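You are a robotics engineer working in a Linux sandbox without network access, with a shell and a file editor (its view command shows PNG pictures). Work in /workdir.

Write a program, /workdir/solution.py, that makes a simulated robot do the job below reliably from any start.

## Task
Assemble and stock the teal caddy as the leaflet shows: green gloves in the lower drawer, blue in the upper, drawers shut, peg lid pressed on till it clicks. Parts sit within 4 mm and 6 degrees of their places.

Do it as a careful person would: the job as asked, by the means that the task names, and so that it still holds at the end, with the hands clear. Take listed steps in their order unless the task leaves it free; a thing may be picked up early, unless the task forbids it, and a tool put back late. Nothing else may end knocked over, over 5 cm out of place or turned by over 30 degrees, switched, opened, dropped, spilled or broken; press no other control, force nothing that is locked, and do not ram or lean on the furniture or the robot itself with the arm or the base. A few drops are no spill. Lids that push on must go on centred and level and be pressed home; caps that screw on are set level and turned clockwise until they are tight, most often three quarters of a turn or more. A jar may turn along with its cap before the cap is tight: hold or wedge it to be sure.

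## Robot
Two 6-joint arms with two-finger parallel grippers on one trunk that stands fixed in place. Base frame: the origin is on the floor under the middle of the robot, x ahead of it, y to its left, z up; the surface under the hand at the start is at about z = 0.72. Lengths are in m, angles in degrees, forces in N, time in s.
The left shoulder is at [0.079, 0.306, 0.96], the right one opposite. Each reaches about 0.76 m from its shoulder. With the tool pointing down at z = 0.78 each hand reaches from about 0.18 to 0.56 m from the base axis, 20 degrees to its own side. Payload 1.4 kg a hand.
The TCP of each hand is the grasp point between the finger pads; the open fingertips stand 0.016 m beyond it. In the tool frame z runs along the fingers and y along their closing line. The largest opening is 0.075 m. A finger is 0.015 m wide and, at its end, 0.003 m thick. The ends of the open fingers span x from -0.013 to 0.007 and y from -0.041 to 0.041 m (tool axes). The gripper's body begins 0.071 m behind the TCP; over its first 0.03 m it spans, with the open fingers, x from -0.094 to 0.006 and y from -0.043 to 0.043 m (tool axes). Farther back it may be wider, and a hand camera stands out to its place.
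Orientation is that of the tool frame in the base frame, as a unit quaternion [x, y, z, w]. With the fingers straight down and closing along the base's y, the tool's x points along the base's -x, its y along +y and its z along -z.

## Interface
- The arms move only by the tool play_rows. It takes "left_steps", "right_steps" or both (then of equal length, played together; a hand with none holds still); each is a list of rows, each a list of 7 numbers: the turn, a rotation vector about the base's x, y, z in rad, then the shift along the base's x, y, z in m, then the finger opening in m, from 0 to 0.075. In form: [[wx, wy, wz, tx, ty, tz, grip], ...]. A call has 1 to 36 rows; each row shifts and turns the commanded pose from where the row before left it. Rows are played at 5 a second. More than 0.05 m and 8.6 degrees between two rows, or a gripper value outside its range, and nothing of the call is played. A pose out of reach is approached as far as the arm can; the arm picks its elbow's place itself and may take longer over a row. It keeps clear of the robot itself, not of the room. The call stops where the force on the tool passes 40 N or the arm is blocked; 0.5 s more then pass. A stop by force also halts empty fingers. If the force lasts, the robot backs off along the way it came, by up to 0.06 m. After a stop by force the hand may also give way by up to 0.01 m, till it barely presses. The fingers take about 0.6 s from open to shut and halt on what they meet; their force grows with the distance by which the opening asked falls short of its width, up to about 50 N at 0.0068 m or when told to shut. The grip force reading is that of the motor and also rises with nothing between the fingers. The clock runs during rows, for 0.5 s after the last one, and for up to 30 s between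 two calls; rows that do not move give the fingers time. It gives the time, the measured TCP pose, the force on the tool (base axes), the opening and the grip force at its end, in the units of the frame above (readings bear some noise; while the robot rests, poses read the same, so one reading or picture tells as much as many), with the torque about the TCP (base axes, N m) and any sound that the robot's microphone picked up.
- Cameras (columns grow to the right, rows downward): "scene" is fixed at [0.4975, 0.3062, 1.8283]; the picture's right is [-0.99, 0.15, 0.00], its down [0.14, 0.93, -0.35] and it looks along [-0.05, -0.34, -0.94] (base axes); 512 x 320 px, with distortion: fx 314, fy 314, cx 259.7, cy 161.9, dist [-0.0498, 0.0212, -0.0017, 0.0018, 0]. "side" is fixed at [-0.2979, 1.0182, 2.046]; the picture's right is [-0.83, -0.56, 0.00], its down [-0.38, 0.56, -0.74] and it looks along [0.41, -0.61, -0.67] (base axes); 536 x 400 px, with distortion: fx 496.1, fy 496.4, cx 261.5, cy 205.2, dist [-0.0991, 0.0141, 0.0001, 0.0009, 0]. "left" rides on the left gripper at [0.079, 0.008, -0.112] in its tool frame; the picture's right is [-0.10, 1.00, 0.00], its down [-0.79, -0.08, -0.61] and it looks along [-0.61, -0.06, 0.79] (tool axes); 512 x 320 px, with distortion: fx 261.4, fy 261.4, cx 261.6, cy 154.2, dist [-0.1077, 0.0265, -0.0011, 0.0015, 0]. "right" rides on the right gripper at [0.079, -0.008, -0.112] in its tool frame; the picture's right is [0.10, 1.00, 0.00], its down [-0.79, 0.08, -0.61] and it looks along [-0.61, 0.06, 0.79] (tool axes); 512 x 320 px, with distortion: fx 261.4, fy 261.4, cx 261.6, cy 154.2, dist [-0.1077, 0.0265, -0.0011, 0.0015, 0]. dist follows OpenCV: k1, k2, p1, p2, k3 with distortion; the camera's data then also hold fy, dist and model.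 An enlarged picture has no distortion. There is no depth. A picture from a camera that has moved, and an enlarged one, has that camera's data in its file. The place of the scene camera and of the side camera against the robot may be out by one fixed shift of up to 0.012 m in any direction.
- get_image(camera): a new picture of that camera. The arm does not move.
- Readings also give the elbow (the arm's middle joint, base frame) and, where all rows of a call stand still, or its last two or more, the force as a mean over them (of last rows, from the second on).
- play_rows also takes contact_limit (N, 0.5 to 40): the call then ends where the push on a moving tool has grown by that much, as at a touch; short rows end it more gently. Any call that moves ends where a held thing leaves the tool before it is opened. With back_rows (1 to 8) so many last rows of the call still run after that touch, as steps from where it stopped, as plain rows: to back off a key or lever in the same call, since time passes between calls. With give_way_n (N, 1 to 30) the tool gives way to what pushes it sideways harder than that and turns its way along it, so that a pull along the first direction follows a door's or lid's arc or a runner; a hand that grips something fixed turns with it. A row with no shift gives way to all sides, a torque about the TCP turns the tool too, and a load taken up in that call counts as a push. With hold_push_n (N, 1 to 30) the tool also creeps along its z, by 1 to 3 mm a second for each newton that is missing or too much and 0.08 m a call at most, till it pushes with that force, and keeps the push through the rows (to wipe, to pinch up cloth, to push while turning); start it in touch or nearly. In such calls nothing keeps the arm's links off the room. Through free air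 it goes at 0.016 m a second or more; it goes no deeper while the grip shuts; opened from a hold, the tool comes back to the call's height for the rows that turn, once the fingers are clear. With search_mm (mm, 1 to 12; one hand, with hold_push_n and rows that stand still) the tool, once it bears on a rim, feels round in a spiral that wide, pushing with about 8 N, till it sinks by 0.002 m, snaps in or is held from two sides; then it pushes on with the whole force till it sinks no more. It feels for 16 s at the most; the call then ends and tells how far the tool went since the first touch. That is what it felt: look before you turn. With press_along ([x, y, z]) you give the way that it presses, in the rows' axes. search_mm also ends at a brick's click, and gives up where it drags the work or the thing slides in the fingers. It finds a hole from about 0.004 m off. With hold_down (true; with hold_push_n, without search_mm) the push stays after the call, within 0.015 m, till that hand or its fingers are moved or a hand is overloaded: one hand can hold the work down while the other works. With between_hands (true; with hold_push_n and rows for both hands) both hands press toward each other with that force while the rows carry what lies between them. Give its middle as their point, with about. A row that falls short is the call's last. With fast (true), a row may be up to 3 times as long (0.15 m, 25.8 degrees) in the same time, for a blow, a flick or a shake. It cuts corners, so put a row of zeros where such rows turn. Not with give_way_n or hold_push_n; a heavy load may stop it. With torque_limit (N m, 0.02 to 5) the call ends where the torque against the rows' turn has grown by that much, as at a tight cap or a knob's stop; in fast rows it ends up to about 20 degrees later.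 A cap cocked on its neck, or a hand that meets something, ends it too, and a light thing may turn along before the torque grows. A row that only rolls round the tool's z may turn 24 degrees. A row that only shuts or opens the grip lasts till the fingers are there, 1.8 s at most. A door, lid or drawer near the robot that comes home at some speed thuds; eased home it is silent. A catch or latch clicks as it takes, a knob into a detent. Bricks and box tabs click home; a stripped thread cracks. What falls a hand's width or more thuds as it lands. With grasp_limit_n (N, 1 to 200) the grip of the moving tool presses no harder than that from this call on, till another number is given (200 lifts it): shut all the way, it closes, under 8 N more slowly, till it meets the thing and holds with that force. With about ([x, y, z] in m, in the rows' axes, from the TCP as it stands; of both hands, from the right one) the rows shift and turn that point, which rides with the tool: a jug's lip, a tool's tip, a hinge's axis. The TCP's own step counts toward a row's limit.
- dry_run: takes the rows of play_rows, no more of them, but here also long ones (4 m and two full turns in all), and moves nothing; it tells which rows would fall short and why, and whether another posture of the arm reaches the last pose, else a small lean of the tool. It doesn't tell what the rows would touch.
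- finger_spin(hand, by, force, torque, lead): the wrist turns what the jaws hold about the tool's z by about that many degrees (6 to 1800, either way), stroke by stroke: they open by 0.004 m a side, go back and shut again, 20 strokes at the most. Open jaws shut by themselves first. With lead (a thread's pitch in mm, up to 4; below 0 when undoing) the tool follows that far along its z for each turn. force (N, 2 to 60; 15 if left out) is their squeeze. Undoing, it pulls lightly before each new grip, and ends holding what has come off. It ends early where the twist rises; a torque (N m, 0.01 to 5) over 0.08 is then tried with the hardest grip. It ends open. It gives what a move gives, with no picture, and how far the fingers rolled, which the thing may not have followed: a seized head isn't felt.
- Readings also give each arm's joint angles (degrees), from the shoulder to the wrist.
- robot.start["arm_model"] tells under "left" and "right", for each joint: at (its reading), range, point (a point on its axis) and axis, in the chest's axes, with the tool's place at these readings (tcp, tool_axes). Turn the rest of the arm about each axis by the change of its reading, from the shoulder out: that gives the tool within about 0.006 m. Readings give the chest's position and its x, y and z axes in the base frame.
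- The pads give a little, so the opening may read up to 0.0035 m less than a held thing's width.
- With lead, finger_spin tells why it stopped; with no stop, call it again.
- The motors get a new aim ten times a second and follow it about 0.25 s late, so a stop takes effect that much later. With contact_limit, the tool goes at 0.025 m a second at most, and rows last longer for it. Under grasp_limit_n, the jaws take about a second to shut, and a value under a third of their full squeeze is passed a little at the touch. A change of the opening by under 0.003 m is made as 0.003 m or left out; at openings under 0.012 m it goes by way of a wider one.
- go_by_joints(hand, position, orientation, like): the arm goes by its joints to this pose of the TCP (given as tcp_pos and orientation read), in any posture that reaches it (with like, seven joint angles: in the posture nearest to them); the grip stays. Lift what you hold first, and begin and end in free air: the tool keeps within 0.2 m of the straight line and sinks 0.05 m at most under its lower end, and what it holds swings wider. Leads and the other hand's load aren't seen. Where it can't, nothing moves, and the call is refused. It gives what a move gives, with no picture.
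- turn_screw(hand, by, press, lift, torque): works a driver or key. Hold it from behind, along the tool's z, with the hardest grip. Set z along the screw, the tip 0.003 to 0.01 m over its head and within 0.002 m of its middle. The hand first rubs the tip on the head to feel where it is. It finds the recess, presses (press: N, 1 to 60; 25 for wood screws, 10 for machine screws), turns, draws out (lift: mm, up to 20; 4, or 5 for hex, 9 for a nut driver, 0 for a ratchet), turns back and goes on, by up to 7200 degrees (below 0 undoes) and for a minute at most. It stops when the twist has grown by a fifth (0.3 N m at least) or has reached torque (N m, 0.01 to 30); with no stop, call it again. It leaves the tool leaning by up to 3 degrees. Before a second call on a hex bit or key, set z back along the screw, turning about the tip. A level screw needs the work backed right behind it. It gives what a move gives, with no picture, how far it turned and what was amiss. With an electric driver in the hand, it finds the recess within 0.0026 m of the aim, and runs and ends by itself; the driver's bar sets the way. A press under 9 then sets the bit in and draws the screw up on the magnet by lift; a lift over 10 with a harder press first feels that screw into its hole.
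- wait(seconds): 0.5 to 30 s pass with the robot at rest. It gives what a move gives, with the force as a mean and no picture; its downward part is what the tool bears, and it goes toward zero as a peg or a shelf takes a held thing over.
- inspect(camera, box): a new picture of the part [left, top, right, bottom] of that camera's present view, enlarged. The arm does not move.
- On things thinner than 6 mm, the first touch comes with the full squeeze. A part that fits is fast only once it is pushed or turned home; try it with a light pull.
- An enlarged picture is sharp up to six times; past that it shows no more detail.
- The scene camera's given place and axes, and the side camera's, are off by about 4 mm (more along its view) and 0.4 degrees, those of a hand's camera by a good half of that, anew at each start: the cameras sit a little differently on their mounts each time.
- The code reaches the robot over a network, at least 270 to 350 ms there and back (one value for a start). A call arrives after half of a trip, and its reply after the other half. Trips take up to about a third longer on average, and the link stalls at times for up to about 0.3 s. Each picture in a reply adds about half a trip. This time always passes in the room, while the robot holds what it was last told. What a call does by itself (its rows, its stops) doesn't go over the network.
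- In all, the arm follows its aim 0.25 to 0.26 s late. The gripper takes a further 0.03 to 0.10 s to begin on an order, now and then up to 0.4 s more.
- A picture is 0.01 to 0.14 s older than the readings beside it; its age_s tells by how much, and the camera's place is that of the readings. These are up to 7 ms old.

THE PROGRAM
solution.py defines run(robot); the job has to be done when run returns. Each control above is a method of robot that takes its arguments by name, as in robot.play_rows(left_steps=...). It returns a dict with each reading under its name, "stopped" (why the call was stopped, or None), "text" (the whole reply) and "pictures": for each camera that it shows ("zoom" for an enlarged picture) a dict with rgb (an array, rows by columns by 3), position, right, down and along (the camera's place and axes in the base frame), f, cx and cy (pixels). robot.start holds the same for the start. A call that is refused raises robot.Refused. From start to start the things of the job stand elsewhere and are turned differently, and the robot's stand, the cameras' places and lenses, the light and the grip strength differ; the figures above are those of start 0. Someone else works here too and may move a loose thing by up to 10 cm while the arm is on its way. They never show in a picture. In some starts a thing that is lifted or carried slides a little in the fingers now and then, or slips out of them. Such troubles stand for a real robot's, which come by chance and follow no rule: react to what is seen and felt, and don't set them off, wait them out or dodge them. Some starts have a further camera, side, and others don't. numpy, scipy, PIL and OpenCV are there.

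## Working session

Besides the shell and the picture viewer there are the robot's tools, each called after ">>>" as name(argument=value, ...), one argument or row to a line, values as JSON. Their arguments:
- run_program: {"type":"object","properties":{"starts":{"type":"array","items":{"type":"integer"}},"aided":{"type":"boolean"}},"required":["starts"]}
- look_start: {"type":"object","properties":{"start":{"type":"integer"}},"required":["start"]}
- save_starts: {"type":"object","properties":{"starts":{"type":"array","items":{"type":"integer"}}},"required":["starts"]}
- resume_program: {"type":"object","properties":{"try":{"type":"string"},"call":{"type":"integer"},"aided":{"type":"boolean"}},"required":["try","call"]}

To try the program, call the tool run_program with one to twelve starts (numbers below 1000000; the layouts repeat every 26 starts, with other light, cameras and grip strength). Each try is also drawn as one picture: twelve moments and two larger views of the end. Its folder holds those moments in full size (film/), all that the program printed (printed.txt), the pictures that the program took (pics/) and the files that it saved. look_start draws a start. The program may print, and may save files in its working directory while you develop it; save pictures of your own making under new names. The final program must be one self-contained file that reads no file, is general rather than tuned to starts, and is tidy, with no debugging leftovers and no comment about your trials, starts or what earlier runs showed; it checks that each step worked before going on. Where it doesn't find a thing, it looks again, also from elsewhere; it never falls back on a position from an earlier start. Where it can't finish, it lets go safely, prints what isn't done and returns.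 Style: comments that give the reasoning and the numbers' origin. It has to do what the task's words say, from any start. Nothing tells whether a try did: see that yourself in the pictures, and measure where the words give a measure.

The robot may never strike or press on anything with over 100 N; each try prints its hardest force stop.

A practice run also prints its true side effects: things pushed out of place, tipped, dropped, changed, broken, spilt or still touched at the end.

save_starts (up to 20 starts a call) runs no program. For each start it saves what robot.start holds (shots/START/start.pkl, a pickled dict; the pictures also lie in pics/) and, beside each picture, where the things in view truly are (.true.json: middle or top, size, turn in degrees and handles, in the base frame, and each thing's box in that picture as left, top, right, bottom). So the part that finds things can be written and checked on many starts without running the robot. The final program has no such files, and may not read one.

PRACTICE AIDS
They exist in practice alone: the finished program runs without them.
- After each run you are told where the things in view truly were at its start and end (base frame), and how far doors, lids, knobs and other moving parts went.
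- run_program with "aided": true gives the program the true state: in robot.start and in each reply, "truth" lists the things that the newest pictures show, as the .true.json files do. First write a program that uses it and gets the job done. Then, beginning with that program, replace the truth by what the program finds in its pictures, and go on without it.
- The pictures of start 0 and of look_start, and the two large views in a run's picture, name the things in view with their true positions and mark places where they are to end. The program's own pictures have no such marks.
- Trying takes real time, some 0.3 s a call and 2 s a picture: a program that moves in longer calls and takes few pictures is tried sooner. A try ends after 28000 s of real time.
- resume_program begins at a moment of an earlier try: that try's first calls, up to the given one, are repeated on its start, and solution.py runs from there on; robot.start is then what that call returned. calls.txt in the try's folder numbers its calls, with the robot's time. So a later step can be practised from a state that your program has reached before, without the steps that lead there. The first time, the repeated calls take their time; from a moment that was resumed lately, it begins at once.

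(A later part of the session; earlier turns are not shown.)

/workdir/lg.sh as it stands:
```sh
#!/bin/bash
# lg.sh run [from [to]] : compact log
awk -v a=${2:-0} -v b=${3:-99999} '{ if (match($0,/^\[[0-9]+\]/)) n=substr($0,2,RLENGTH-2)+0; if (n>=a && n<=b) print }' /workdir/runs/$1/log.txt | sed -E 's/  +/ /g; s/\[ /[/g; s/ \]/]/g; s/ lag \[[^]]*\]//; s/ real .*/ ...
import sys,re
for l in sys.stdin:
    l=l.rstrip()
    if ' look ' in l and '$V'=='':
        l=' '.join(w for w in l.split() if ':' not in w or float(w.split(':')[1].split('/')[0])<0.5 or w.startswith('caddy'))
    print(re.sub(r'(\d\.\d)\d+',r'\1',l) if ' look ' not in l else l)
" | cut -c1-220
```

>>> run_program(
  starts=[184,189,195,200,188,192,187,183,182,190,196,199],
  aided=true,
)

```text
start 184: the program ran to its end; ended at 1158 s after 520 calls; force stops 0; side effects: none; picture: runs/032_start184/film.png
truly, at the start (base frame, m): long divider middle [0.67, -0.36, 0.753], turned 0.0 degrees; short divider middle [0.505, -0.22, 0.747], turned -90.0 degrees; short divider middle [0.505, -0.262, 0.747], turned -90.0 degrees; short divider middle [0.505, -0.304, 0.747], turned -90.0 degrees; white drawer middle [0.665, 0.17, 0.746], turned -90.0 degrees; white drawer middle [0.665, 0.043, 0.746], turned -90.0 degrees; green glove bundle middle [0.48, 0.175, 0.734], turned -90.0 degrees; blue glove bundle middle [0.48, 0.08, 0.734], turned -90.0 degrees; plaster tape roll middle [0.455, 0.0, 0.736], turned -90.0 degrees; pink lotion bottle middle [0.53, -0.485, 0.78], turned -90.0 degrees; red dressing carton middle [0.53, -0.405, 0.764], turned -90.0 degrees; brown antiseptic bottle middle [0.445, -0.355, 0.763], turned -90.0 degrees; yellow cotton bud tub middle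 [0.445, -0.42, 0.764], turned -90.0 degrees; purple gauze roll middle [0.445, -0.49, 0.761], turned -90.0 degrees; peg lid middle [0.675, -0.46, 0.746], turned -90.0 degrees
truly, at the end (base frame, m): long divider middle [0.635, -0.203, 0.757], turned 90.0 degrees; short divider middle [0.598, -0.228, 0.751], turned -90.0 degrees; short divider middle [0.672, -0.203, 0.751], turned -90.0 degrees; short divider middle [0.599, -0.177, 0.751], turned -90.0 degrees; white drawer middle [0.621, -0.074, 0.8], turned -92.0 degrees; white drawer middle [0.624, -0.073, 0.75], turned -91.0 degrees; green glove bundle middle [0.632, -0.073, 0.742], turned -88.0 degrees; blue glove bundle middle [0.635, -0.075, 0.792], turned -90.0 degrees; plaster tape roll middle [0.635, -0.074, 0.846], turned -91.0 degrees; pink lotion bottle middle [0.672, -0.164, 0.784], turned -91.0 degrees; red dressing carton middle [0.671, -0.24, 0.768], turned -90.0 degrees; brown antiseptic bottle middle [0.598, -0.15, 0.767], turned -90.0 degrees; yellow cotton bud tub middle [0.596, -0.203, 0.768], turned -91.0 degrees; purple gauze roll middle [0.596, -0.252, 0.765], turned -90.0 degrees; peg lid middle [0.636, -0.074, 0.847], turned -90.0 degrees

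start 189: the program ran to its end; ended at 498 s after 197 calls; force stops 0; side effects: none; picture: runs/032_start189/film.png
truly, at the start (base frame, m): long divider middle [0.67, -0.21, 0.753], turned 0.0 degrees; short divider middle [0.505, -0.07, 0.747], turned -90.0 degrees; short divider middle [0.505, -0.112, 0.747], turned -90.0 degrees; short divider middle [0.505, -0.154, 0.747], turned -90.0 degrees; white drawer middle [0.665, 0.32, 0.746], turned -90.0 degrees; white drawer middle [0.665, 0.193, 0.746], turned -90.0 degrees; green glove bundle middle [0.48, 0.325, 0.734], turned -90.0 degrees; blue glove bundle middle [0.48, 0.23, 0.734], turned -90.0 degrees; plaster tape roll middle [0.455, 0.15, 0.736], turned -90.0 degrees; pink lotion bottle middle [0.53, -0.335, 0.78], turned -90.0 degrees; red dressing carton middle [0.53, -0.255, 0.764], turned -90.0 degrees; brown antiseptic bottle middle [0.445, -0.205, 0.763], turned -90.0 degrees; yellow cotton bud tub middle [0.445, -0.27, 0.764], turned -90.0 degrees; purple gauze roll middle [0.445, -0.34, 0.761], turned -90.0 degrees; peg lid middle [0.675, -0.31, 0.746], turned -90.0 degrees
truly, at the end (base frame, m): long divider middle [0.633, -0.082, 0.757], turned 90.0 degrees; short divider middle [0.596, -0.108, 0.751], turned -90.0 degrees; short divider middle [0.67, -0.082, 0.751], turned -90.0 degrees; short divider middle [0.597, -0.056, 0.751], turned -90.0 degrees; white drawer middle [0.665, 0.32, 0.746], turned -90.0 degrees; white drawer middle [0.665, 0.193, 0.746], turned -90.0 degrees; green glove bundle middle [0.48, 0.325, 0.734], turned -90.0 degrees; blue glove bundle middle [0.48, 0.23, 0.734], turned -90.0 degrees; plaster tape roll middle [0.455, 0.15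, 0.736], turned -90.0 degrees; pink lotion bottle middle [0.53, -0.335, 0.78], turned -90.0 degrees; red dressing carton middle [0.53, -0.255, 0.764], turned -90.0 degrees; brown antiseptic bottle middle [0.445, -0.205, 0.763], turned -90.0 degrees; yellow cotton bud tub middle [0.445, -0.27, 0.764], turned -90.0 degrees; purple gauze roll middle [0.445, -0.34, 0.761], turned -90.0 degrees; peg lid middle [0.675, -0.31, 0.746], turned -90.0 degrees
Attempt 1 at the lower drawer: the part is not seen, or neither arm can bring it to its place.
Attempt 2 at the lower drawer: the part is not seen, or neither arm can bring it to its place.
Attempt 3 at the lower drawer: the part is not seen, or neither arm can bring it to its place.
Attempt 4 at the lower drawer: the part is not seen, or neither arm can bring it to its place.
Attempt 5 at the lower drawer: the part is not seen, or neither arm can bring it to its place.
Attempt 6 at the lower drawer: the part is not seen, or neither arm can bring it to its place.
[197] TROUBLE the lower drawer could not be fitted

start 195: the program ran to its end; ended at 1162 s after 539 calls; force stops 0; side effects: none; picture: runs/032_start195/film.png
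truly, at the start (base frame, m): long divider middle [0.62, -0.36, 0.753], turned 0.0 degrees; short divider middle [0.455, -0.22, 0.747], turned -90.0 degrees; short divider middle [0.455, -0.262, 0.747], turned -90.0 degrees; short divider middle [0.455, -0.304, 0.747], turned -90.0 degrees; white drawer middle [0.615, 0.17, 0.746], turned -90.0 degrees; white drawer middle [0.615, 0.043, 0.746], turned -90.0 degrees; green glove bundle middle [0.43, 0.175, 0.734], turned -90.0 degrees; blue glove bundle middle [0.43, 0.08, 0.734], turned -90.0 degrees; plaster tape roll middle [0.405, 0.0, 0.736], turned -90.0 degrees; pink lotion bottle middle [0.48, -0.485, 0.78], turned -90.0 degrees; red dressing carton middle [0.48, -0.405, 0.764], turned -90.0 degrees; brown antiseptic bottle middle [0.395, -0.355, 0.763], turned -90.0 degrees; yellow cotton bud tub middle [0.395, -0.42, 0.764], turned -90.0 degrees; purple gauze roll middle [0.395, -0.49, 0.761], turned -90.0 degrees; peg lid middle [0.625, -0.46, 0.746], turned -90.0 degrees; grey parts tray middle [0.53, -0.155, 0.729], turned -90.0 degrees
truly, at the end (base frame, m): long divider middle [0.597, -0.201, 0.757], turned 90.0 degrees; short divider middle [0.56, -0.228, 0.751], turned -90.0 degrees; short divider middle [0.634, -0.202, 0.751], turned -90.0 degrees; short divider middle [0.561, -0.176, 0.751], turned -90.0 degrees; white drawer middle [0.585, -0.072, 0.8], turned -90.0 degrees; white drawer middle [0.585, -0.073, 0.75], turned -90.0 degrees; green glove bundle middle [0.594, -0.074, 0.742], turned -90.0 degrees; blue glove bundle middle [0.595, -0.074, 0.792], turned -89.0 degrees; plaster tape roll middle [0.597, -0.074, 0.846], turned -91.0 degrees; pink lotion bottle middle [0.635,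 -0.163, 0.784], turned -90.0 degrees; red dressing carton middle [0.636, -0.239, 0.768], turned -91.0 degrees; brown antiseptic bottle middle [0.561, -0.151, 0.767], turned -90.0 degrees; yellow cotton bud tub middle [0.559, -0.204, 0.768], turned -90.0 degrees; purple gauze roll middle [0.558, -0.252, 0.765], turned -92.0 degrees; peg lid middle [0.597, -0.073, 0.847], turned -89.0 degrees

start 200: the program ran to its end; ended at 1128 s after 503 calls; force stops 0; side effects: none; picture: runs/032_start200/film.png
truly, at the start (base frame, m): long divider middle [0.57, -0.26, 0.753], turned 0.0 degrees; short divider middle [0.405, -0.12, 0.747], turned -90.0 degrees; short divider middle [0.405, -0.162, 0.747], turned -90.0 degrees; short divider middle [0.405, -0.204, 0.747], turned -90.0 degrees; white drawer middle [0.565, 0.27, 0.746], turned -90.0 degrees; white drawer middle [0.565, 0.143, 0.746], turned -90.0 degrees; green glove bundle middle [0.38, 0.275, 0.734], turned -90.0 degrees; blue glove bundle middle [0.38, 0.18, 0.734], turned -90.0 degrees; plaster tape roll middle [0.355, 0.1, 0.736], turned -90.0 degrees; pink lotion bottle middle [0.43, -0.385, 0.78], turned -90.0 degrees; red dressing carton middle [0.43, -0.305, 0.764], turned -90.0 degrees; brown antiseptic bottle middle [0.345, -0.255, 0.763], turned -90.0 degrees; yellow cotton bud tub middle [0.345, -0.32, 0.764], turned -90.0 degrees; purple gauze roll middle [0.345, -0.39, 0.761], turned -90.0 degrees; peg lid middle [0.575, -0.36, 0.746], turned -90.0 degrees; grey parts tray middle [0.48, -0.055, 0.729], turned -90.0 degrees
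truly, at the end (base frame, m): long divider middle [0.578, -0.094, 0.757], turned 91.0 degrees; short divider middle [0.541, -0.069, 0.751], turned -89.0 degrees; short divider middle [0.542, -0.121, 0.751], turned -89.0 degrees; short divider middle [0.616, -0.093, 0.751], turned -89.0 degrees; white drawer middle [0.565, 0.034, 0.75], turned -89.0 degrees; white drawer middle [0.565, 0.035, 0.8], turned -89.0 degrees; green glove bundle middle [0.574, 0.035, 0.742], turned -89.0 degrees; blue glove bundle middle [0.577, 0.038, 0.792], turned -90.0 degrees; plaster tape roll middle [0.576, 0.035, 0.846], turned -88.0 degrees; pink lotion bottle middle [0.614, -0.055, 0.784], turned -89.0 degrees; red dressing carton middle [0.618, -0.131, 0.768], turned -89.0 degrees; brown antiseptic bottle middle [0.541, -0.042, 0.767], turned -89.0 degrees; yellow cotton bud tub middle [0.539, -0.095, 0.768], turned -90.0 degrees; purple gauze roll middle [0.542, -0.147, 0.765], turned -89.0 degrees; peg lid middle [0.576, 0.034, 0.847], turned -89.0 degrees

start 188: the program ran to its end; ended at 1231 s after 568 calls; force stops 0; side effects: none; picture: runs/032_start188/film.png
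truly, at the start (base frame, m): long divider middle [0.67, -0.31, 0.753], turned 0.0 degrees; short divider middle [0.505, -0.17, 0.747], turned -90.0 degrees; short divider middle [0.505, -0.212, 0.747], turned -90.0 degrees; short divider middle [0.505, -0.254, 0.747], turned -90.0 degrees; white drawer middle [0.665, 0.22, 0.746], turned -90.0 degrees; white drawer middle [0.665, 0.093, 0.746], turned -90.0 degrees; green glove bundle middle [0.48, 0.225, 0.734], turned -90.0 degrees; blue glove bundle middle [0.48, 0.13, 0.734], turned -90.0 degrees; plaster tape roll middle [0.455, 0.05, 0.736], turned -90.0 degrees; pink lotion bottle middle [0.53, -0.435, 0.78], turned -90.0 degrees; red dressing carton middle [0.53, -0.355, 0.764], turned -90.0 degrees; brown antiseptic bottle middle [0.445, -0.305, 0.763], turned -90.0 degrees; yellow cotton bud tub middle [0.445, -0.37, 0.764], turned -90.0 degrees; purple gauze roll middle [0.445, -0.44, 0.761], turned -90.0 degrees; peg lid middle [0.675, -0.41, 0.746], turned -90.0 degrees
truly, at the end (base frame, m): long divider middle [0.641, -0.155, 0.757], turned 91.0 degrees; short divider middle [0.604, -0.182, 0.751], turned -89.0 degrees; short divider middle [0.679, -0.154, 0.751], turned -89.0 degrees; short divider middle [0.604, -0.13, 0.751], turned -89.0 degrees; white drawer middle [0.627, -0.027, 0.75], turned -89.0 degrees; white drawer middle [0.626, -0.027, 0.8], turned -89.0 degrees; green glove bundle middle [0.634, -0.026, 0.742], turned -86.0 degrees; blue glove bundle middle [0.639, -0.028, 0.792], turned -89.0 degrees; plaster tape roll middle [0.638, -0.027, 0.846], turned -89.0 degrees; pink lotion bottle middle [0.678, -0.116, 0.784], turned -89.0 degrees; red dressing carton middle [0.679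, -0.193, 0.768], turned -88.0 degrees; brown antiseptic bottle middle [0.604, -0.104, 0.767], turned -89.0 degrees; yellow cotton bud tub middle [0.603, -0.158, 0.768], turned -89.0 degrees; purple gauze roll middle [0.602, -0.207, 0.765], turned -90.0 degrees; peg lid middle [0.638, -0.027, 0.847], turned -89.0 degrees
Attempt 1 at the lower drawer: the left arm was stopped: stopped in row 10 (left hand): the held thing left the tool; the commanded pose is now the measured one.
Attempt 1 at the green gloves: the drawer is not where it was.

start 192: the program ran to its end; ended at 237 s after 80 calls; force stops 0; side effects: none; picture: runs/032_start192/film.png
truly, at the start (base frame, m): long divider middle [0.57, -0.21, 0.753], turned 0.0 degrees; short divider middle [0.405, -0.07, 0.747], turned -90.0 degrees; short divider middle [0.405, -0.112, 0.747], turned -90.0 degrees; short divider middle [0.405, -0.154, 0.747], turned -90.0 degrees; white drawer middle [0.565, 0.32, 0.746], turned -90.0 degrees; white drawer middle [0.565, 0.193, 0.746], turned -90.0 degrees; green glove bundle middle [0.38, 0.325, 0.734], turned -90.0 degrees; blue glove bundle middle [0.38, 0.23, 0.734], turned -90.0 degrees; plaster tape roll middle [0.355, 0.15, 0.736], turned -90.0 degrees; pink lotion bottle middle [0.43, -0.335, 0.78], turned -90.0 degrees; red dressing carton middle [0.43, -0.255, 0.764], turned -90.0 degrees; brown antiseptic bottle middle [0.345, -0.205, 0.763], turned -90.0 degrees; yellow cotton bud tub middle [0.345, -0.27, 0.764], turned -90.0 degrees; purple gauze roll middle [0.345, -0.34, 0.761], turned -90.0 degrees; peg lid middle [0.575, -0.31, 0.746], turned -90.0 degrees; grey parts tray middle [0.48, -0.005, 0.729], turned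 -90.0 degrees
truly, at the end (base frame, m): long divider middle [0.585, -0.194, 0.736], turned -2.0 degrees; short divider middle [0.405, -0.07, 0.747], turned -90.0 degrees; short divider middle [0.405, -0.112, 0.747], turned -90.0 degrees; short divider middle [0.405, -0.154, 0.747], turned -90.0 degrees; white drawer middle [0.565, 0.32, 0.746], turned -90.0 degrees; white drawer middle [0.565, 0.193, 0.746], turned -90.0 degrees; green glove bundle middle [0.38, 0.325, 0.734], turned -90.0 degrees; blue glove bundle middle [0.38, 0.23, 0.734], turned -90.0 degrees; plaster tape roll middle [0.355, 0.15, 0.736], turned -90.0 degrees; pink lotion bottle middle [0.43, -0.335, 0.78], turned -90.0 degrees; red dressing carton middle [0.43, -0.255, 0.764], turned -90.0 degrees; brown antiseptic bottle middle [0.345, -0.205, 0.763], turned -90.0 degrees; yellow cotton bud tub middle [0.345, -0.27, 0.764], turned -90.0 degrees; purple gauze roll middle [0.345, -0.34, 0.761], turned -90.0 degrees; peg lid middle [0.575, -0.31, 0.746], turned -90.0 degrees
Attempt 1 at the long divider: the right arm was stopped: stopped in row 16 (right hand): the held thing left the tool; the commanded pose is now the measured one.
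Attempt 2 at the long divider: the part is not seen, or neither arm can bring it to its place.
Attempt 3 at the long divider: the part is not seen, or neither arm can bring it to its place.
Attempt 4 at the long divider: the part is not seen, or neither arm can bring it to its place.
Attempt 5 at the long divider: the part is not seen, or neither arm can bring it to its place.
Attempt 6 at the long divider: the part is not seen, or neither arm can bring it to its place.
[80] TROUBLE the long divider could not be fitted

start 187: the program ran to its end; ended at 518 s after 199 calls; force stops 0; side effects: none; picture: runs/032_start187/film.png
truly, at the start (base frame, m): long divider middle [0.62, -0.21, 0.753], turned 0.0 degrees; short divider middle [0.455, -0.07, 0.747], turned -90.0 degrees; short divider middle [0.455, -0.112, 0.747], turned -90.0 degrees; short divider middle [0.455, -0.154, 0.747], turned -90.0 degrees; white drawer middle [0.615, 0.32, 0.746], turned -90.0 degrees; white drawer middle [0.615, 0.193, 0.746], turned -90.0 degrees; green glove bundle middle [0.43, 0.325, 0.734], turned -90.0 degrees; blue glove bundle middle [0.43, 0.23, 0.734], turned -90.0 degrees; plaster tape roll middle [0.405, 0.15, 0.736], turned -90.0 degrees; pink lotion bottle middle [0.48, -0.335, 0.78], turned -90.0 degrees; red dressing carton middle [0.48, -0.255, 0.764], turned -90.0 degrees; brown antiseptic bottle middle [0.395, -0.205, 0.763], turned -90.0 degrees; yellow cotton bud tub middle [0.395, -0.27, 0.764], turned -90.0 degrees; purple gauze roll middle [0.395, -0.34, 0.761], turned -90.0 degrees; peg lid middle [0.625, -0.31, 0.746], turned -90.0 degrees; loose stack of plastic gloves middle [0.634, -0.498, 0.723], its own corners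 [[0.577, -0.431, 0.722], [0.574, -0.564, 0.723], [0.714, -0.554, 0.723], [0.694, -0.423, 0.722]], 100% lying open
truly, at the end (base frame, m): long divider middle [0.582, -0.081, 0.757], turned 90.0 degrees; short divider middle [0.546, -0.056, 0.751], turned -90.0 degrees; short divider middle [0.619, -0.081, 0.751], turned -90.0 degrees; short divider middle [0.545, -0.107, 0.751], turned -90.0 degrees; white drawer middle [0.615, 0.32, 0.746], turned -90.0 degrees; white drawer middle [0.615, 0.193, 0.746], turned -90.0 degrees; green glove bundle middle [0.43, 0.325, 0.734], turned -90.0 degrees; blue glove bundle middle [0.43, 0.23, 0.734], turned -90.0 degrees; plaster tape roll middle [0.405, 0.15, 0.736], turned -90.0 degrees; pink lotion bottle middle [0.48, -0.335, 0.78], turned -90.0 degrees; red dressing carton middle [0.48, -0.255, 0.764], turned -90.0 degrees; brown antiseptic bottle middle [0.395, -0.205, 0.763], turned -90.0 degrees; yellow cotton bud tub middle [0.395, -0.27, 0.764], turned -90.0 degrees; purple gauze roll middle [0.395, -0.34, 0.761], turned -90.0 degrees; peg lid middle [0.625, -0.31, 0.746], turned -90.0 degrees
Attempt 1 at the lower drawer: the part is not seen, or neither arm can bring it to its place.
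Attempt 2 at the lower drawer: the part is not seen, or neither arm can bring it to its place.
Attempt 3 at the lower drawer: the part is not seen, or neither arm can bring it to its place.
Attempt 4 at the lower drawer: the part is not seen, or neither arm can bring it to its place.
Attempt 5 at the lower drawer: the part is not seen, or neither arm can bring it to its place.
Attempt 6 at the lower drawer: the part is not seen, or neither arm can bring it to its place.
[199] TROUBLE the lower drawer could not be fitted

start 183: the program ran to its end; ended at 565 s after 224 calls; force stops 0; side effects: none; picture: runs/032_start183/film.png
truly, at the start (base frame, m): long divider middle [0.62, -0.31, 0.753], turned 0.0 degrees; short divider middle [0.455, -0.17, 0.747], turned -90.0 degrees; short divider middle [0.455, -0.212, 0.747], turned -90.0 degrees; short divider middle [0.455, -0.254, 0.747], turned -90.0 degrees; white drawer middle [0.615, 0.22, 0.746], turned -90.0 degrees; white drawer middle [0.615, 0.093, 0.746], turned -90.0 degrees; green glove bundle middle [0.43, 0.225, 0.734], turned -90.0 degrees; blue glove bundle middle [0.43, 0.13, 0.734], turned -90.0 degrees; plaster tape roll middle [0.405, 0.05, 0.736], turned -90.0 degrees; pink lotion bottle middle [0.48, -0.435, 0.78], turned -90.0 degrees; red dressing carton middle [0.48, -0.355, 0.764], turned -90.0 degrees; brown antiseptic bottle middle [0.395, -0.305, 0.763], turned -90.0 degrees; yellow cotton bud tub middle [0.395, -0.37, 0.764], turned -90.0 degrees; purple gauze roll middle [0.395, -0.44, 0.761], turned -90.0 degrees; peg lid middle [0.625, -0.41, 0.746], turned -90.0 degrees; grey parts tray middle [0.53, -0.105, 0.729], turned -90.0 degrees
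truly, at the end (base frame, m): long divider middle [0.579, -0.153, 0.757], turned 90.0 degrees; short divider middle [0.543, -0.179, 0.751], turned -90.0 degrees; short divider middle [0.616, -0.153, 0.751], turned -90.0 degrees; short divider middle [0.543, -0.127, 0.751], turned -90.0 degrees; white drawer middle [0.615, 0.22, 0.746], turned -90.0 degrees; white drawer middle [0.615, 0.093, 0.746], turned -90.0 degrees; green glove bundle middle [0.43, 0.225, 0.734], turned -90.0 degrees; blue glove bundle middle [0.43, 0.13, 0.734], turned -90.0 degrees; plaster tape roll middle [0.405, 0.05, 0.736], turned -90.0 degrees; pink lotion bottle middle [0.48, -0.435, 0.78], turned -90.0 degrees; red dressing carton middle [0.48, -0.355, 0.764], turned -90.0 degrees; brown antiseptic bottle middle [0.395, -0.305, 0.763], turned -90.0 degrees; yellow cotton bud tub middle [0.395, -0.37, 0.764], turned -90.0 degrees; purple gauze roll middle [0.395, -0.44, 0.761], turned -90.0 degrees; peg lid middle [0.625, -0.41, 0.746], turned -90.0 degrees
Attempt 1 at the front left divider: the short is not where it was.
Attempt 1 at the lower drawer: the part is not seen, or neither arm can bring it to its place.
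Attempt 2 at the lower drawer: the part is not seen, or neither arm can bring it to its place.
Attempt 3 at the lower drawer: the part is not seen, or neither arm can bring it to its place.
Attempt 4 at the lower drawer: the part is not seen, or neither arm can bring it to its place.
Attempt 5 at the lower drawer: the part is not seen, or neither arm can bring it to its place.
Attempt 6 at the lower drawer: the part is not seen, or neither arm can bring it to its place.
[224] TROUBLE the lower drawer could not be fitted

start 182: the program ran to its end; ended at 510 s after 221 calls; force stops 0; side effects: none; picture: runs/032_start182/film.png
truly, at the start (base frame, m): long divider middle [0.62, -0.26, 0.753], turned 0.0 degrees; short divider middle [0.455, -0.12, 0.747], turned -90.0 degrees; short divider middle [0.455, -0.162, 0.747], turned -90.0 degrees; short divider middle [0.455, -0.204, 0.747], turned -90.0 degrees; white drawer middle [0.615, 0.27, 0.746], turned -90.0 degrees; white drawer middle [0.615, 0.143, 0.746], turned -90.0 degrees; green glove bundle middle [0.43, 0.275, 0.734], turned -90.0 degrees; blue glove bundle middle [0.43, 0.18, 0.734], turned -90.0 degrees; plaster tape roll middle [0.405, 0.1, 0.736], turned -90.0 degrees; pink lotion bottle middle [0.48, -0.385, 0.78], turned -90.0 degrees; red dressing carton middle [0.48, -0.305, 0.764], turned -90.0 degrees; brown antiseptic bottle middle [0.395, -0.255, 0.763], turned -90.0 degrees; yellow cotton bud tub middle [0.395, -0.32, 0.764], turned -90.0 degrees; purple gauze roll middle [0.395, -0.39, 0.761], turned -90.0 degrees; peg lid middle [0.625, -0.36, 0.746], turned -90.0 degrees; grey parts tray middle [0.53, -0.055, 0.729], turned -90.0 degrees
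truly, at the end (base frame, m): long divider middle [0.585, -0.103, 0.757], turned 92.0 degrees; short divider middle [0.622, -0.102, 0.751], turned -88.0 degrees; short divider middle [0.549, -0.13, 0.751], turned -88.0 degrees; short divider middle [0.548, -0.078, 0.751], turned -88.0 degrees; white drawer middle [0.615, 0.27, 0.746], turned -90.0 degrees; white drawer middle [0.615, 0.143, 0.746], turned -90.0 degrees; green glove bundle middle [0.43, 0.275, 0.734], turned -90.0 degrees; blue glove bundle middle [0.43, 0.18, 0.734], turned -90.0 degrees; plaster tape roll middle [0.405, 0.1, 0.736], turned -90.0 degrees; pink lotion bottle middle [0.48, -0.385, 0.78], turned -90.0 degrees; red dressing carton middle [0.48, -0.305, 0.764], turned -90.0 degrees; brown antiseptic bottle middle [0.395, -0.255, 0.763], turned -90.0 degrees; yellow cotton bud tub middle [0.395, -0.32, 0.764], turned -90.0 degrees; purple gauze roll middle [0.395, -0.39, 0.761], turned -90.0 degrees; peg lid middle [0.625, -0.36, 0.746], turned -90.0 degrees
Attempt 1 at the lower drawer: the part is not seen, or neither arm can bring it to its place.
Attempt 2 at the lower drawer: the part is not seen, or neither arm can bring it to its place.
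Attempt 3 at the lower drawer: the part is not seen, or neither arm can bring it to its place.
Attempt 4 at the lower drawer: the part is not seen, or neither arm can bring it to its place.
Attempt 5 at the lower drawer: the part is not seen, or neither arm can bring it to its place.
Attempt 6 at the lower drawer: the part is not seen, or neither arm can bring it to its place.
[221] TROUBLE the lower drawer could not be fitted

start 190: the program ran to its end; ended at 524 s after 197 calls; force stops 0; side effects: none; picture: runs/032_start190/film.png
truly, at the start (base frame, m): long divider middle [0.67, -0.21, 0.753], turned 0.0 degrees; short divider middle [0.505, -0.07, 0.747], turned -90.0 degrees; short divider middle [0.505, -0.112, 0.747], turned -90.0 degrees; short divider middle [0.505, -0.154, 0.747], turned -90.0 degrees; white drawer middle [0.665, 0.32, 0.746], turned -90.0 degrees; white drawer middle [0.665, 0.193, 0.746], turned -90.0 degrees; green glove bundle middle [0.48, 0.325, 0.734], turned -90.0 degrees; blue glove bundle middle [0.48, 0.23, 0.734], turned -90.0 degrees; plaster tape roll middle [0.455, 0.15, 0.736], turned -90.0 degrees; pink lotion bottle middle [0.53, -0.335, 0.78], turned -90.0 degrees; red dressing carton middle [0.53, -0.255, 0.764], turned -90.0 degrees; brown antiseptic bottle middle [0.445, -0.205, 0.763], turned -90.0 degrees; yellow cotton bud tub middle [0.445, -0.27, 0.764], turned -90.0 degrees; purple gauze roll middle [0.445, -0.34, 0.761], turned -90.0 degrees; peg lid middle [0.675, -0.31, 0.746], turned -90.0 degrees
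truly, at the end (base frame, m): long divider middle [0.629, -0.079, 0.757], turned 91.0 degrees; short divider middle [0.592, -0.054, 0.751], turned -89.0 degrees; short divider middle [0.666, -0.079, 0.751], turned -89.0 degrees; short divider middle [0.592, -0.106, 0.751], turned -89.0 degrees; white drawer middle [0.665, 0.32, 0.746], turned -90.0 degrees; white drawer middle [0.665, 0.193, 0.746], turned -90.0 degrees; green glove bundle middle [0.48, 0.325, 0.734], turned -90.0 degrees; blue glove bundle middle [0.48, 0.23, 0.734], turned -90.0 degrees; plaster tape roll middle [0.455, 0.15, 0.736], turned -90.0 degrees; pink lotion bottle middle [0.53, -0.335, 0.78], turned -90.0 degrees; red dressing carton middle [0.53, -0.255, 0.764], turned -90.0 degrees; brown antiseptic bottle middle [0.445, -0.205, 0.763], turned -90.0 degrees; yellow cotton bud tub middle [0.445, -0.27, 0.764], turned -90.0 degrees; purple gauze roll middle [0.445, -0.34, 0.761], turned -90.0 degrees; peg lid middle [0.675, -0.31, 0.746], turned -90.0 degrees
Attempt 1 at the lower drawer: the part is not seen, or neither arm can bring it to its place.
Attempt 2 at the lower drawer: the part is not seen, or neither arm can bring it to its place.
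Attempt 3 at the lower drawer: the part is not seen, or neither arm can bring it to its place.
Attempt 4 at the lower drawer: the part is not seen, or neither arm can bring it to its place.
Attempt 5 at the lower drawer: the part is not seen, or neither arm can bring it to its place.
Attempt 6 at the lower drawer: the part is not seen, or neither arm can bring it to its place.
[197] TROUBLE the lower drawer could not be fitted

start 196: the program ran to its end; ended at 1033 s after 473 calls; force stops 0; side effects: none; picture: runs/032_start196/film.png
truly, at the start (base frame, m): long divider middle [0.57, -0.21, 0.753], turned 0.0 degrees; short divider middle [0.405, -0.07, 0.747], turned -90.0 degrees; short divider middle [0.405, -0.112, 0.747], turned -90.0 degrees; short divider middle [0.405, -0.154, 0.747], turned -90.0 degrees; white drawer middle [0.565, 0.32, 0.746], turned -90.0 degrees; white drawer middle [0.565, 0.193, 0.746], turned -90.0 degrees; green glove bundle middle [0.38, 0.325, 0.734], turned -90.0 degrees; blue glove bundle middle [0.38, 0.23, 0.734], turned -90.0 degrees; plaster tape roll middle [0.355, 0.15, 0.736], turned -90.0 degrees; pink lotion bottle middle [0.43, -0.335, 0.78], turned -90.0 degrees; red dressing carton middle [0.43, -0.255, 0.764], turned -90.0 degrees; brown antiseptic bottle middle [0.345, -0.205, 0.763], turned -90.0 degrees; yellow cotton bud tub middle [0.345, -0.27, 0.764], turned -90.0 degrees; purple gauze roll middle [0.345, -0.34, 0.761], turned -90.0 degrees; peg lid middle [0.575, -0.31, 0.746], turned -90.0 degrees; grey parts tray middle [0.48, -0.005, 0.729], turned -90.0 degrees
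truly, at the end (base frame, m): long divider middle [0.586, -0.08, 0.757], turned 90.0 degrees; short divider middle [0.549, -0.106, 0.751], turned -90.0 degrees; short divider middle [0.624, -0.081, 0.751], turned -90.0 degrees; short divider middle [0.55, -0.054, 0.751], turned -90.0 degrees; white drawer middle [0.576, 0.047, 0.75], turned -90.0 degrees; white drawer middle [0.575, 0.049, 0.8], turned -90.0 degrees; green glove bundle middle [0.584, 0.047, 0.742], turned -91.0 degrees; blue glove bundle middle [0.585, 0.047, 0.792], turned -90.0 degrees; plaster tape roll middle [0.587, 0.049, 0.846], turned -89.0 degrees; pink lotion bottle middle [0.625, -0.04, 0.784], turned -90.0 degrees; red dressing carton middle [0.625, -0.117, 0.768], turned -91.0 degrees; brown antiseptic bottle middle [0.55, -0.027, 0.767], turned -91.0 degrees; yellow cotton bud tub middle [0.549, -0.081, 0.768], turned -91.0 degrees; purple gauze roll middle [0.549, -0.131, 0.765], turned -91.0 degrees; peg lid middle [0.587, 0.048, 0.847], turned -90.0 degrees

start 199: the program ran to its end; ended at 1204 s after 578 calls; force stops 0; side effects: none; picture: runs/032_start199/film.png
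truly, at the start (base frame, m): long divider middle [0.67, -0.31, 0.753], turned 0.0 degrees; short divider middle [0.505, -0.17, 0.747], turned -90.0 degrees; short divider middle [0.505, -0.212, 0.747], turned -90.0 degrees; short divider middle [0.505, -0.254, 0.747], turned -90.0 degrees; white drawer middle [0.665, 0.22, 0.746], turned -90.0 degrees; white drawer middle [0.665, 0.093, 0.746], turned -90.0 degrees; green glove bundle middle [0.48, 0.225, 0.734], turned -90.0 degrees; blue glove bundle middle [0.48, 0.13, 0.734], turned -90.0 degrees; plaster tape roll middle [0.455, 0.05, 0.736], turned -90.0 degrees; pink lotion bottle middle [0.53, -0.435, 0.78], turned -90.0 degrees; red dressing carton middle [0.53, -0.355, 0.764], turned -90.0 degrees; brown antiseptic bottle middle [0.445, -0.305, 0.763], turned -90.0 degrees; yellow cotton bud tub middle [0.445, -0.37, 0.764], turned -90.0 degrees; purple gauze roll middle [0.445, -0.44, 0.761], turned -90.0 degrees; peg lid middle [0.675, -0.41, 0.746], turned -90.0 degrees
truly, at the end (base frame, m): long divider middle [0.639, -0.154, 0.757], turned 90.0 degrees; short divider middle [0.677, -0.154, 0.751], turned -90.0 degrees; short divider middle [0.603, -0.128, 0.751], turned -89.0 degrees; short divider middle [0.602, -0.18, 0.751], turned -90.0 degrees; white drawer middle [0.628, -0.027, 0.8], turned -90.0 degrees; white drawer middle [0.627, -0.025, 0.75], turned -90.0 degrees; green glove bundle middle [0.635, -0.02, 0.742], turned -90.0 degrees; blue glove bundle middle [0.636, -0.027, 0.792], turned -92.0 degrees; plaster tape roll middle [0.638, -0.027, 0.846], turned -90.0 degrees; pink lotion bottle middle [0.674, -0.116, 0.784], turned -90.0 degrees; red dressing carton middle [0.678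, -0.192, 0.768], turned -90.0 degrees; brown antiseptic bottle middle [0.603, -0.103, 0.767], turned -90.0 degrees; yellow cotton bud tub middle [0.602, -0.156, 0.768], turned -90.0 degrees; purple gauze roll middle [0.604, -0.205, 0.765], turned -90.0 degrees; peg lid middle [0.639, -0.026, 0.847], turned -90.0 degrees
Attempt 1 at the pink bottle: the right arm was stopped: row 3 (row 3: the arm would meet the other arm; short by 0.005 m and 0.0 degrees).
```

```bash
cd /workdir; ./lg.sh 032_start189 165 200 | tail -50; echo ------; ./lg.sh 032_start192 30 90 | tail -80
```

```text
[166] look right caddy:0.88/472
[166] at [0.5 0.0 21.9 -0.2 0.6 -0.0] in hand [2.2 -0.0 -0.8 -0.0 0.3 0.0] off [1 0 0] tilt 1
[167] r tcp [585.5 -56.2 771.1] F [0.9, 1.9, 2.8] op 3.0
[169] look right caddy:0.88/452
[169] at [0.9 0.5 0.9 -0.1 -0.2 -0.0] in hand [2.5 -0.0 -0.5 -0.0 -0.1 0.0] off [1 -1 0] tilt 0
[170] r tcp [584.9 -56.8 765.3] F [-1.9, -0.4, 0.3] op 12.9
[171] r tcp [584.9 -56.3 797.2] F [-1.1, -0.1, -0.3] op 12.9
[173] look right caddy:0.88/439
[173] check the front left divider [0.6 0.3 0.7 -0.0 0.1 -0.1] 0.8/22 off [1 -1 0] tilt 0
[173] checkpoint the lower drawer
[173] TROUBLE the part is not seen, or neither arm can bring it to its place
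[173] checkpoint trouble
[174] l tcp [347.0 81.0 937.5] F [0.9, -0.9, 1.3] op 19.8
[175] r tcp [585.9 -55.9 798.5] F [2.0, -0.1, 0.0] op 20.1
[175] route top 960.0 ease 1.0
[176] l tcp [199.6 448.9 960.9] F [1.2, 0.0, -0.8] op 19.8
[176] route top 960.4 ease 1.0
[177] r tcp [199.7 -448.2 960.2] F [0.7, 0.0, 0.6] op 20.1
[181] TROUBLE the part is not seen, or neither arm can bring it to its place
[181] checkpoint trouble
[185] TROUBLE the part is not seen, or neither arm can bring it to its place
[185] checkpoint trouble
[189] TROUBLE the part is not seen, or neither arm can bring it to its place
[189] checkpoint trouble
[193] TROUBLE the part is not seen, or neither arm can bring it to its place
[193] checkpoint trouble
[197] TROUBLE the part is not seen, or neither arm can bring it to its place
[197] checkpoint trouble
[197] TROUBLE the lower drawer could not be fitted
[197] checkpoint end
------
[42] r tcp [569.1 -163.0 914.0] F [-0.5, -0.8, -0.3] op 20.0
[42] route top 967.1 ease 1.0
[43] r tcp [199.5 -449.0 961.6] F [0.0, -1.1, 0.1] op 20.0
[49] left long 0.4 2.5
[49] left long 0.4 2.4
[49] left long 0.4 2.3
[49] left long 0.4 2.3
[49] left long 0.4 2.1
[49] left long 0.4 2.5
[49] left long 0.4 2.4
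[49] left long 0.4 2.3
[49] left long 0.4 2.3
[49] left long 0.4 2.1
[50] look right
[50] check the long divider [0. 0. 0. 0. 0. 0.] 0.0/0 off [-18 130 20] tilt 111
[50] route top 979.3 ease 1.0
[51] r tcp [468.2 -87.5 939.8] F [-1.5, -0.6, 0.0] op 20.0
[52] reconsider long 0.0 0.0
[52] look right caddy:0.83/222 long:0.01/42
[52] check the long divider [-0.0 0.1 -0.1 -0.0 0.0 0.0] 0.0/42 off [-18 130 20] tilt 111
[52] route top 939.9 ease 0.9
[53] r tcp [496.9 -131.0 937.7] F [-1.5, -0.9, -1.5] op 20.0
[54] reconsider long 0.0 0.1
[54] look right caddy:0.84/230 long:0.01/35
[54] check the long divider [0. -0.1 0.0 0.0 0.0 0.0] 0.0/35 off [-17 130 20] tilt 111
[54] TROUBLE the part is not seen, or neither arm can bring it to its place
[54] checkpoint trouble
[55] r tcp [496.6 -130.3 937.5] F [0.0, 0.8, 0.4] op 26.9
[55] route top 979.7 ease 0.9
[56] r tcp [198.6 -451.8 960.0] F [1.1, -0.2, 0.3] op 26.9
[62] left long 0.4 2.5
[62] left long 0.4 2.4
[62] left long 0.4 2.3
[62] left long 0.4 2.2
[62] left long 0.4 2.1
[62] left long 0.4 2.5
[62] left long 0.4 2.4
[62] left long 0.4 2.3
[62] left long 0.4 2.2
[62] left long 0.4 2.1
[62] TROUBLE the part is not seen, or neither arm can bring it to its place
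[62] checkpoint trouble
[68] left long 0.4 2.5
[68] left long 0.4 2.4
[68] left long 0.4 2.3
[68] left long 0.4 2.2
[68] left long 0.4 2.1
[68] left long 0.4 2.5
[68] left long 0.4 2.4
[68] left long 0.4 2.3
[68] left long 0.4 2.2
[68] left long 0.4 2.1
[68] TROUBLE the part is not seen, or neither arm can bring it to its place
[68] checkpoint trouble
[74] left long 0.4 2.5
[74] left long 0.4 2.4
[74] left long 0.4 2.2
[74] left long 0.4 2.1
[74] left long 0.4 2.0
[74] left long 0.4 2.5
[74] left long 0.4 2.4
[74] left long 0.4 2.2
[74] left long 0.4 2.1
[74] left long 0.4 2.0
[74] TROUBLE the part is not seen, or neither arm can bring it to its place
[74] checkpoint trouble
[80] left long 0.4 2.6
[80] left long 0.4 2.5
[80] left long 0.4 2.3
[80] left long 0.4 2.1
[80] left long 0.4 2.0
[80] left long 0.4 2.6
[80] left long 0.4 2.5
[80] left long 0.4 2.3
[80] left long 0.4 2.1
[80] left long 0.4 2.0
[80] TROUBLE the part is not seen, or neither arm can bring it to its place
[80] checkpoint trouble
[80] TROUBLE the long divider could not be fitted
[80] checkpoint end
```

View /workdir/runs/032_start192/film.png

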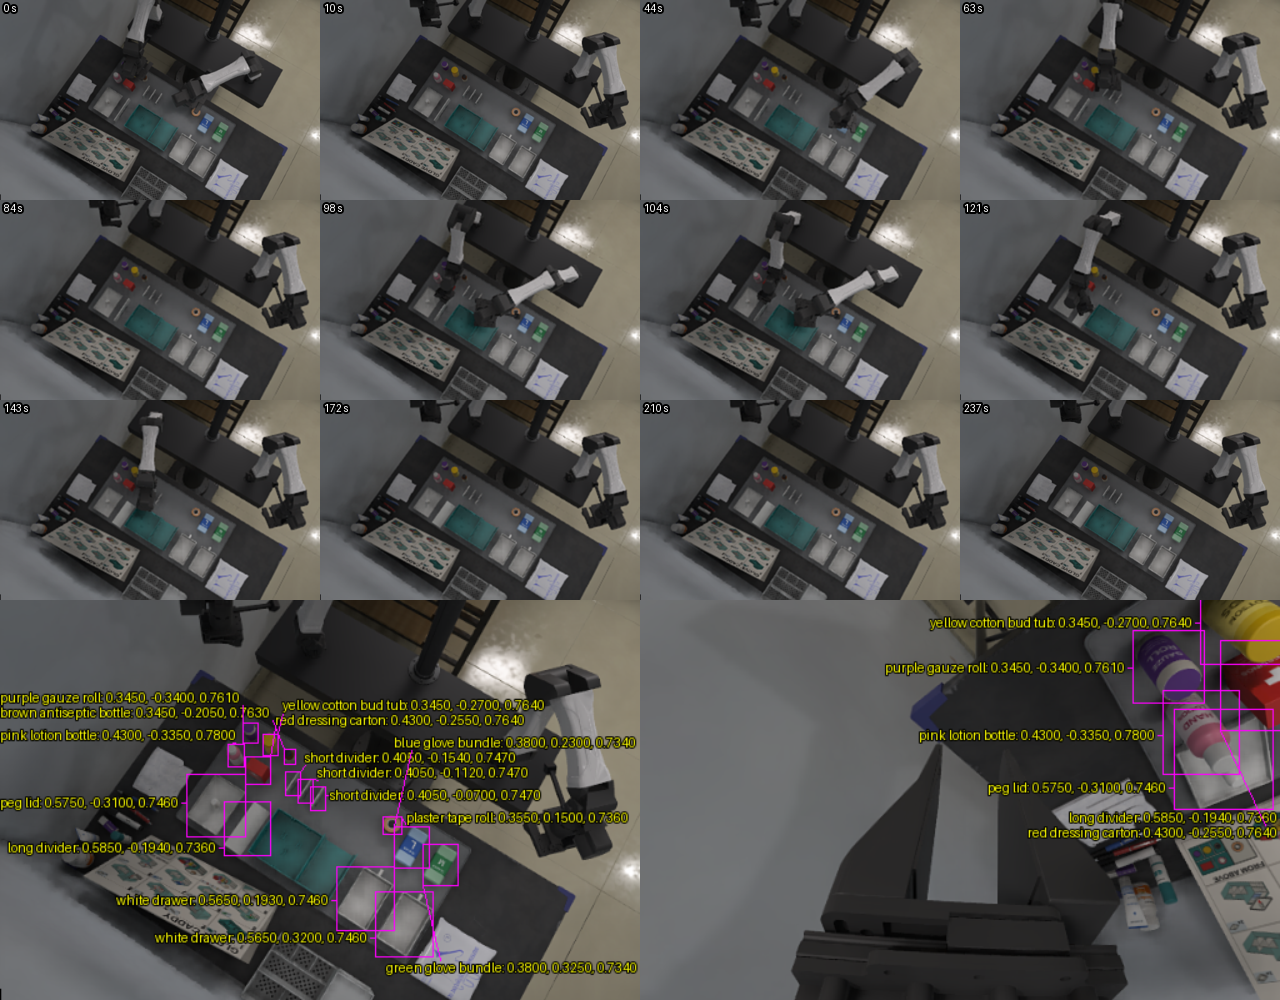

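```bash
cd /workdir && V=1 ./lg.sh 032_start192 22 43; cat runs/032_start192/calls.txt | sed -n 28,48p | cut -c1-250; echo; grep -n "left the tool" -B14 -A12 runs/032_start188/log.txt | cut -c1-220
```

```text
[22] look right hand:0.85/82 caddy:0.83/237 green:0.81/36 drawer:0.53/9 lid:0.81/71 blue:0.81/37 tape:0.76/67 long:0.88/30 short:0.71/13 short:0.79/16 short:0.61/10
[22] route top 921.5 ease 1.0
[23] r tcp [419.9 -207.5 913.0] F [0.6, 0.2, -0.4] op 75.0
[24] look right hand:0.75/58 caddy:0.79/165 red:0.86/24 lid:0.67/76 pink:0.66/58 long:0.87/31
[24] route top 914.3 ease 1.0
[25] r tcp [369.3 -95.5 915.3] F [-1.8, -0.8, -2.1] op 75.0
[26] look right hand:0.85/93 caddy:0.81/218 drawer:0.80/36 yellow:0.76/14 drawer:0.55/20 red:0.91/43 lid:0.52/53 tape:0.83/49 pink:0.79/65 short:0.88/28 short:0.78/23 short:0.77/22
[26] checkpoint the long divider
[26] plan the long divider right 0.6 turn 0.0 last 0.0 at [-45. 0. 55.] azimuth 0 tilt 50
[26] route top 960.2 ease 1.0
[27] r tcp [200.1 -449.1 959.7] F [0.1, -1.4, 0.9] op 75.0
[27] route top 996.3 ease 0.6
[28] l tcp [491.4 43.7 969.2] F [-1.7, 1.1, 0.1] op 75.0
[29] look left hand:0.79/62 caddy:0.79/166 yellow:0.84/21 purple:0.83/34 red:0.86/24 lid:0.83/30 pink:0.77/20 brown:0.71/43 long:0.57/17 short:0.63/12 short:0.73/15 short:0.65/14
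[29] watch 0.7 0.7 [490.1 43.8 968.4]
[29] route top 959.6 ease 1.0
[30] r tcp [528.8 -208.4 824.5] F [0.4, 0.2, 0.6] op 22.0
[31] look right hand:0.78/79 caddy:0.89/145 red:0.21/41 lid:0.84/88 long:0.76/17
[32] r tcp [525.3 -207.9 798.0] F [0.1, 0.2, -0.1] op 22.0
[33] look right hand:0.79/79 caddy:0.89/138 red:0.92/55 long:0.82/21
[34] r tcp [527.8 -207.6 780.] F [-0.7, 0.4, 0.2] op 22.0
[35] r tcp [527.7 -207.4 778.9] F [-0.6, 0.8, -1.5] op 3.0
[35] route top 911.3 ease 0.0
[36] r tcp [568.1 -162.1 892.2] F [0.4, -0.7, -0.3] op 0.0 stopped in row 16 (right hand): the held thing left the tool; the commanded pose is now the measured one
[37] r tcp [568.1 -162.1 892.2] F [0.0, -0.2, -0.4] op 0.0
[37] TROUBLE the right arm was stopped: stopped in row 16 (right hand): the held thing left the tool; the commanded pose is now the measured one
[37] checkpoint trouble
[38] l tcp [492.1 43. 968.4] F [-0.3, 0.0, 0.4] op 75.0
[39] r tcp [568.1 -162.1 892.2] F [0.6, -0.5, 0.6] op 0.0
[40] r tcp [568.1 -162.3 892.2] F [0.4, -0.1, 0.1] op 20.0
[40] route top 997.1 ease 0.6
[41] l tcp [202.0 452.1 962.3] F [1.3, 1.3, 0.0] op 75.0
[42] r tcp [569.1 -163.0 914.0] F [-0.5, -0.8, -0.3] op 20.0
[42] route top 967.1 ease 1.0
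[43] r tcp [199.5 -449.0 961.6] F [0.0, -1.1, 0.1] op 20.0
28 91.6 s play_rows
29 91.9 s get_image
30 97.6 s play_rows
31 98.0 s get_image
32 100.0 s play_rows
33 100.3 s get_image
34 102.3 s play_rows
35 103.8 s play_rows
36 108.3 s play_rows
37 110.1 s wait
38 111.4 s play_rows
39 112.6 s play_rows
40 114.2 s play_rows
41 121.4 s play_rows
42 123.2 s play_rows
43 129.6 s play_rows
44 130.0 s inspect
45 130.4 s inspect
46 130.9 s inspect
47 131.4 s inspect
48 131.8 s inspect

270-[202]   route top 958.14 ease 1.00
271-[203]   r tcp [ 419.56 -201.49  856.68] lag [0.28 0.01 0.63] F [-0.1, 0.4, 0.1] op 13.10 
272-[204] look right hand:0.81/84 caddy:0.90/197 green:0.73/13 blue:0.78/24 tape:0.62/72 long:0.67/38 short:0.63/9
273-[204] watch 0.97 0.97 [ 420.85 -202.64  855.87]
274-[204]   route top 960.13 ease 1.00
275-[205]   l tcp [579.59  89.12 796.6 ] lag [-2.17 -0.32 -1.42] F [1.6, 0.2, 0.9] op 26.90 
276-[206] look left hand:0.81/93 caddy:0.76/97 drawer:0.80/62 drawer:0.80/62
277-[207]   l tcp [583.71  90.21 775.2 ] lag [1.37 0.85 0.13] F [-4.6, 2.0, 1.3] op 26.90 
278-[208] look left hand:0.85/108 caddy:0.67/105 drawer:0.72/49 drawer:0.65/56 blue:0.77/28
279-[209]   l tcp [584.07  87.2  755.51] lag [ 0.91 -2.33  2.39] F [-1.5, 0.5, 1.1] op 26.90 
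280-[210]   l tcp [581.91  89.81 750.96] lag [-1.39  0.18 -2.  ] F [0.2, 0.2, 0.2] op 26.90 
281-[211]   l tcp [584.56  89.62 753.25] lag [ 1.32 -0.03  0.2 ] F [-0.2, -0.7, -0.4] op 26.90 
282-[212]   l tcp [584.57  89.83 753.16] lag [ 0.   0.2 -0.1] F [0.0, 0.1, 0.4] op 9.20 
283-[212]   route top 895.92 ease 1.00
284:[213]   l tcp [583.15  90.25 872.44] lag [195.57 132.52  72.13] F [0.4, -0.3, 0.3] op 0.00 stopped in row 10 (left hand): the held thing left the tool; the commanded pose is now the measured one
285-[214]   l tcp [583.15  90.25 872.54] lag [195.57 132.52  72.23] F [0.5, 0.1, 0.5] op 0.00 
286:[214] TROUBLE the left arm was stopped: stopped in row 10 (left hand): the held thing left the tool; the commanded pose is now the measured one
287-[214] checkpoint trouble real 1003 s, cpu 111 s {'play_rows': array([ 114. ,  576.1, 1073. ]), 'get_image': array([64.  , 92.81,  0.  ]), 'inspect': array([35.  , 59.91,  0.  ]), 'wait': array([1.  , 1.51, 0.  ])}
288-[215]   l tcp [583.15  90.25 872.54] lag [0. 0. 0.] F [-0.3, 0.0, -0.8] op 0.00 
289-[216]   l tcp [583.15  90.15 872.53] lag [-0.  -0.1  0. ] F [0.6, -0.7, -0.2] op 20.00 
290-[217]   r tcp [ 419.67 -202.95  856.69] lag [ 0.3 -0.5  0.3] F [-0.5, 0.6, 0.2] op 20.00 
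291-[218]   l tcp [583.16  89.92 895.1 ] lag [-0.04 -0.15 -2.33] F [0.1, 0.4, -0.7] op 20.00 
292-[218]   route top 960.62 ease 1.00
293-[219]   l tcp [199.17 447.35 963.04] lag [-1.   -2.4   3.02] F [1.4, 1.0, 0.5] op 20.00 
294-[219]   route top 960.00 ease 1.00
295-[220]   r tcp [ 201.79 -452.99  960.25] lag [ 1.15 -2.54  0.61] F [0.7, -0.6, -0.1] op 20.00 
296-[224] found drawer 0.85 [637.62  87.21] -1.80
297-[224] plan the lower drawer left 1.24 turn 0.00 last 0.00 at [-94.   0.  29.] azimuth 0 tilt 45
298-[224]   route top 960.25 ease 1.00
```

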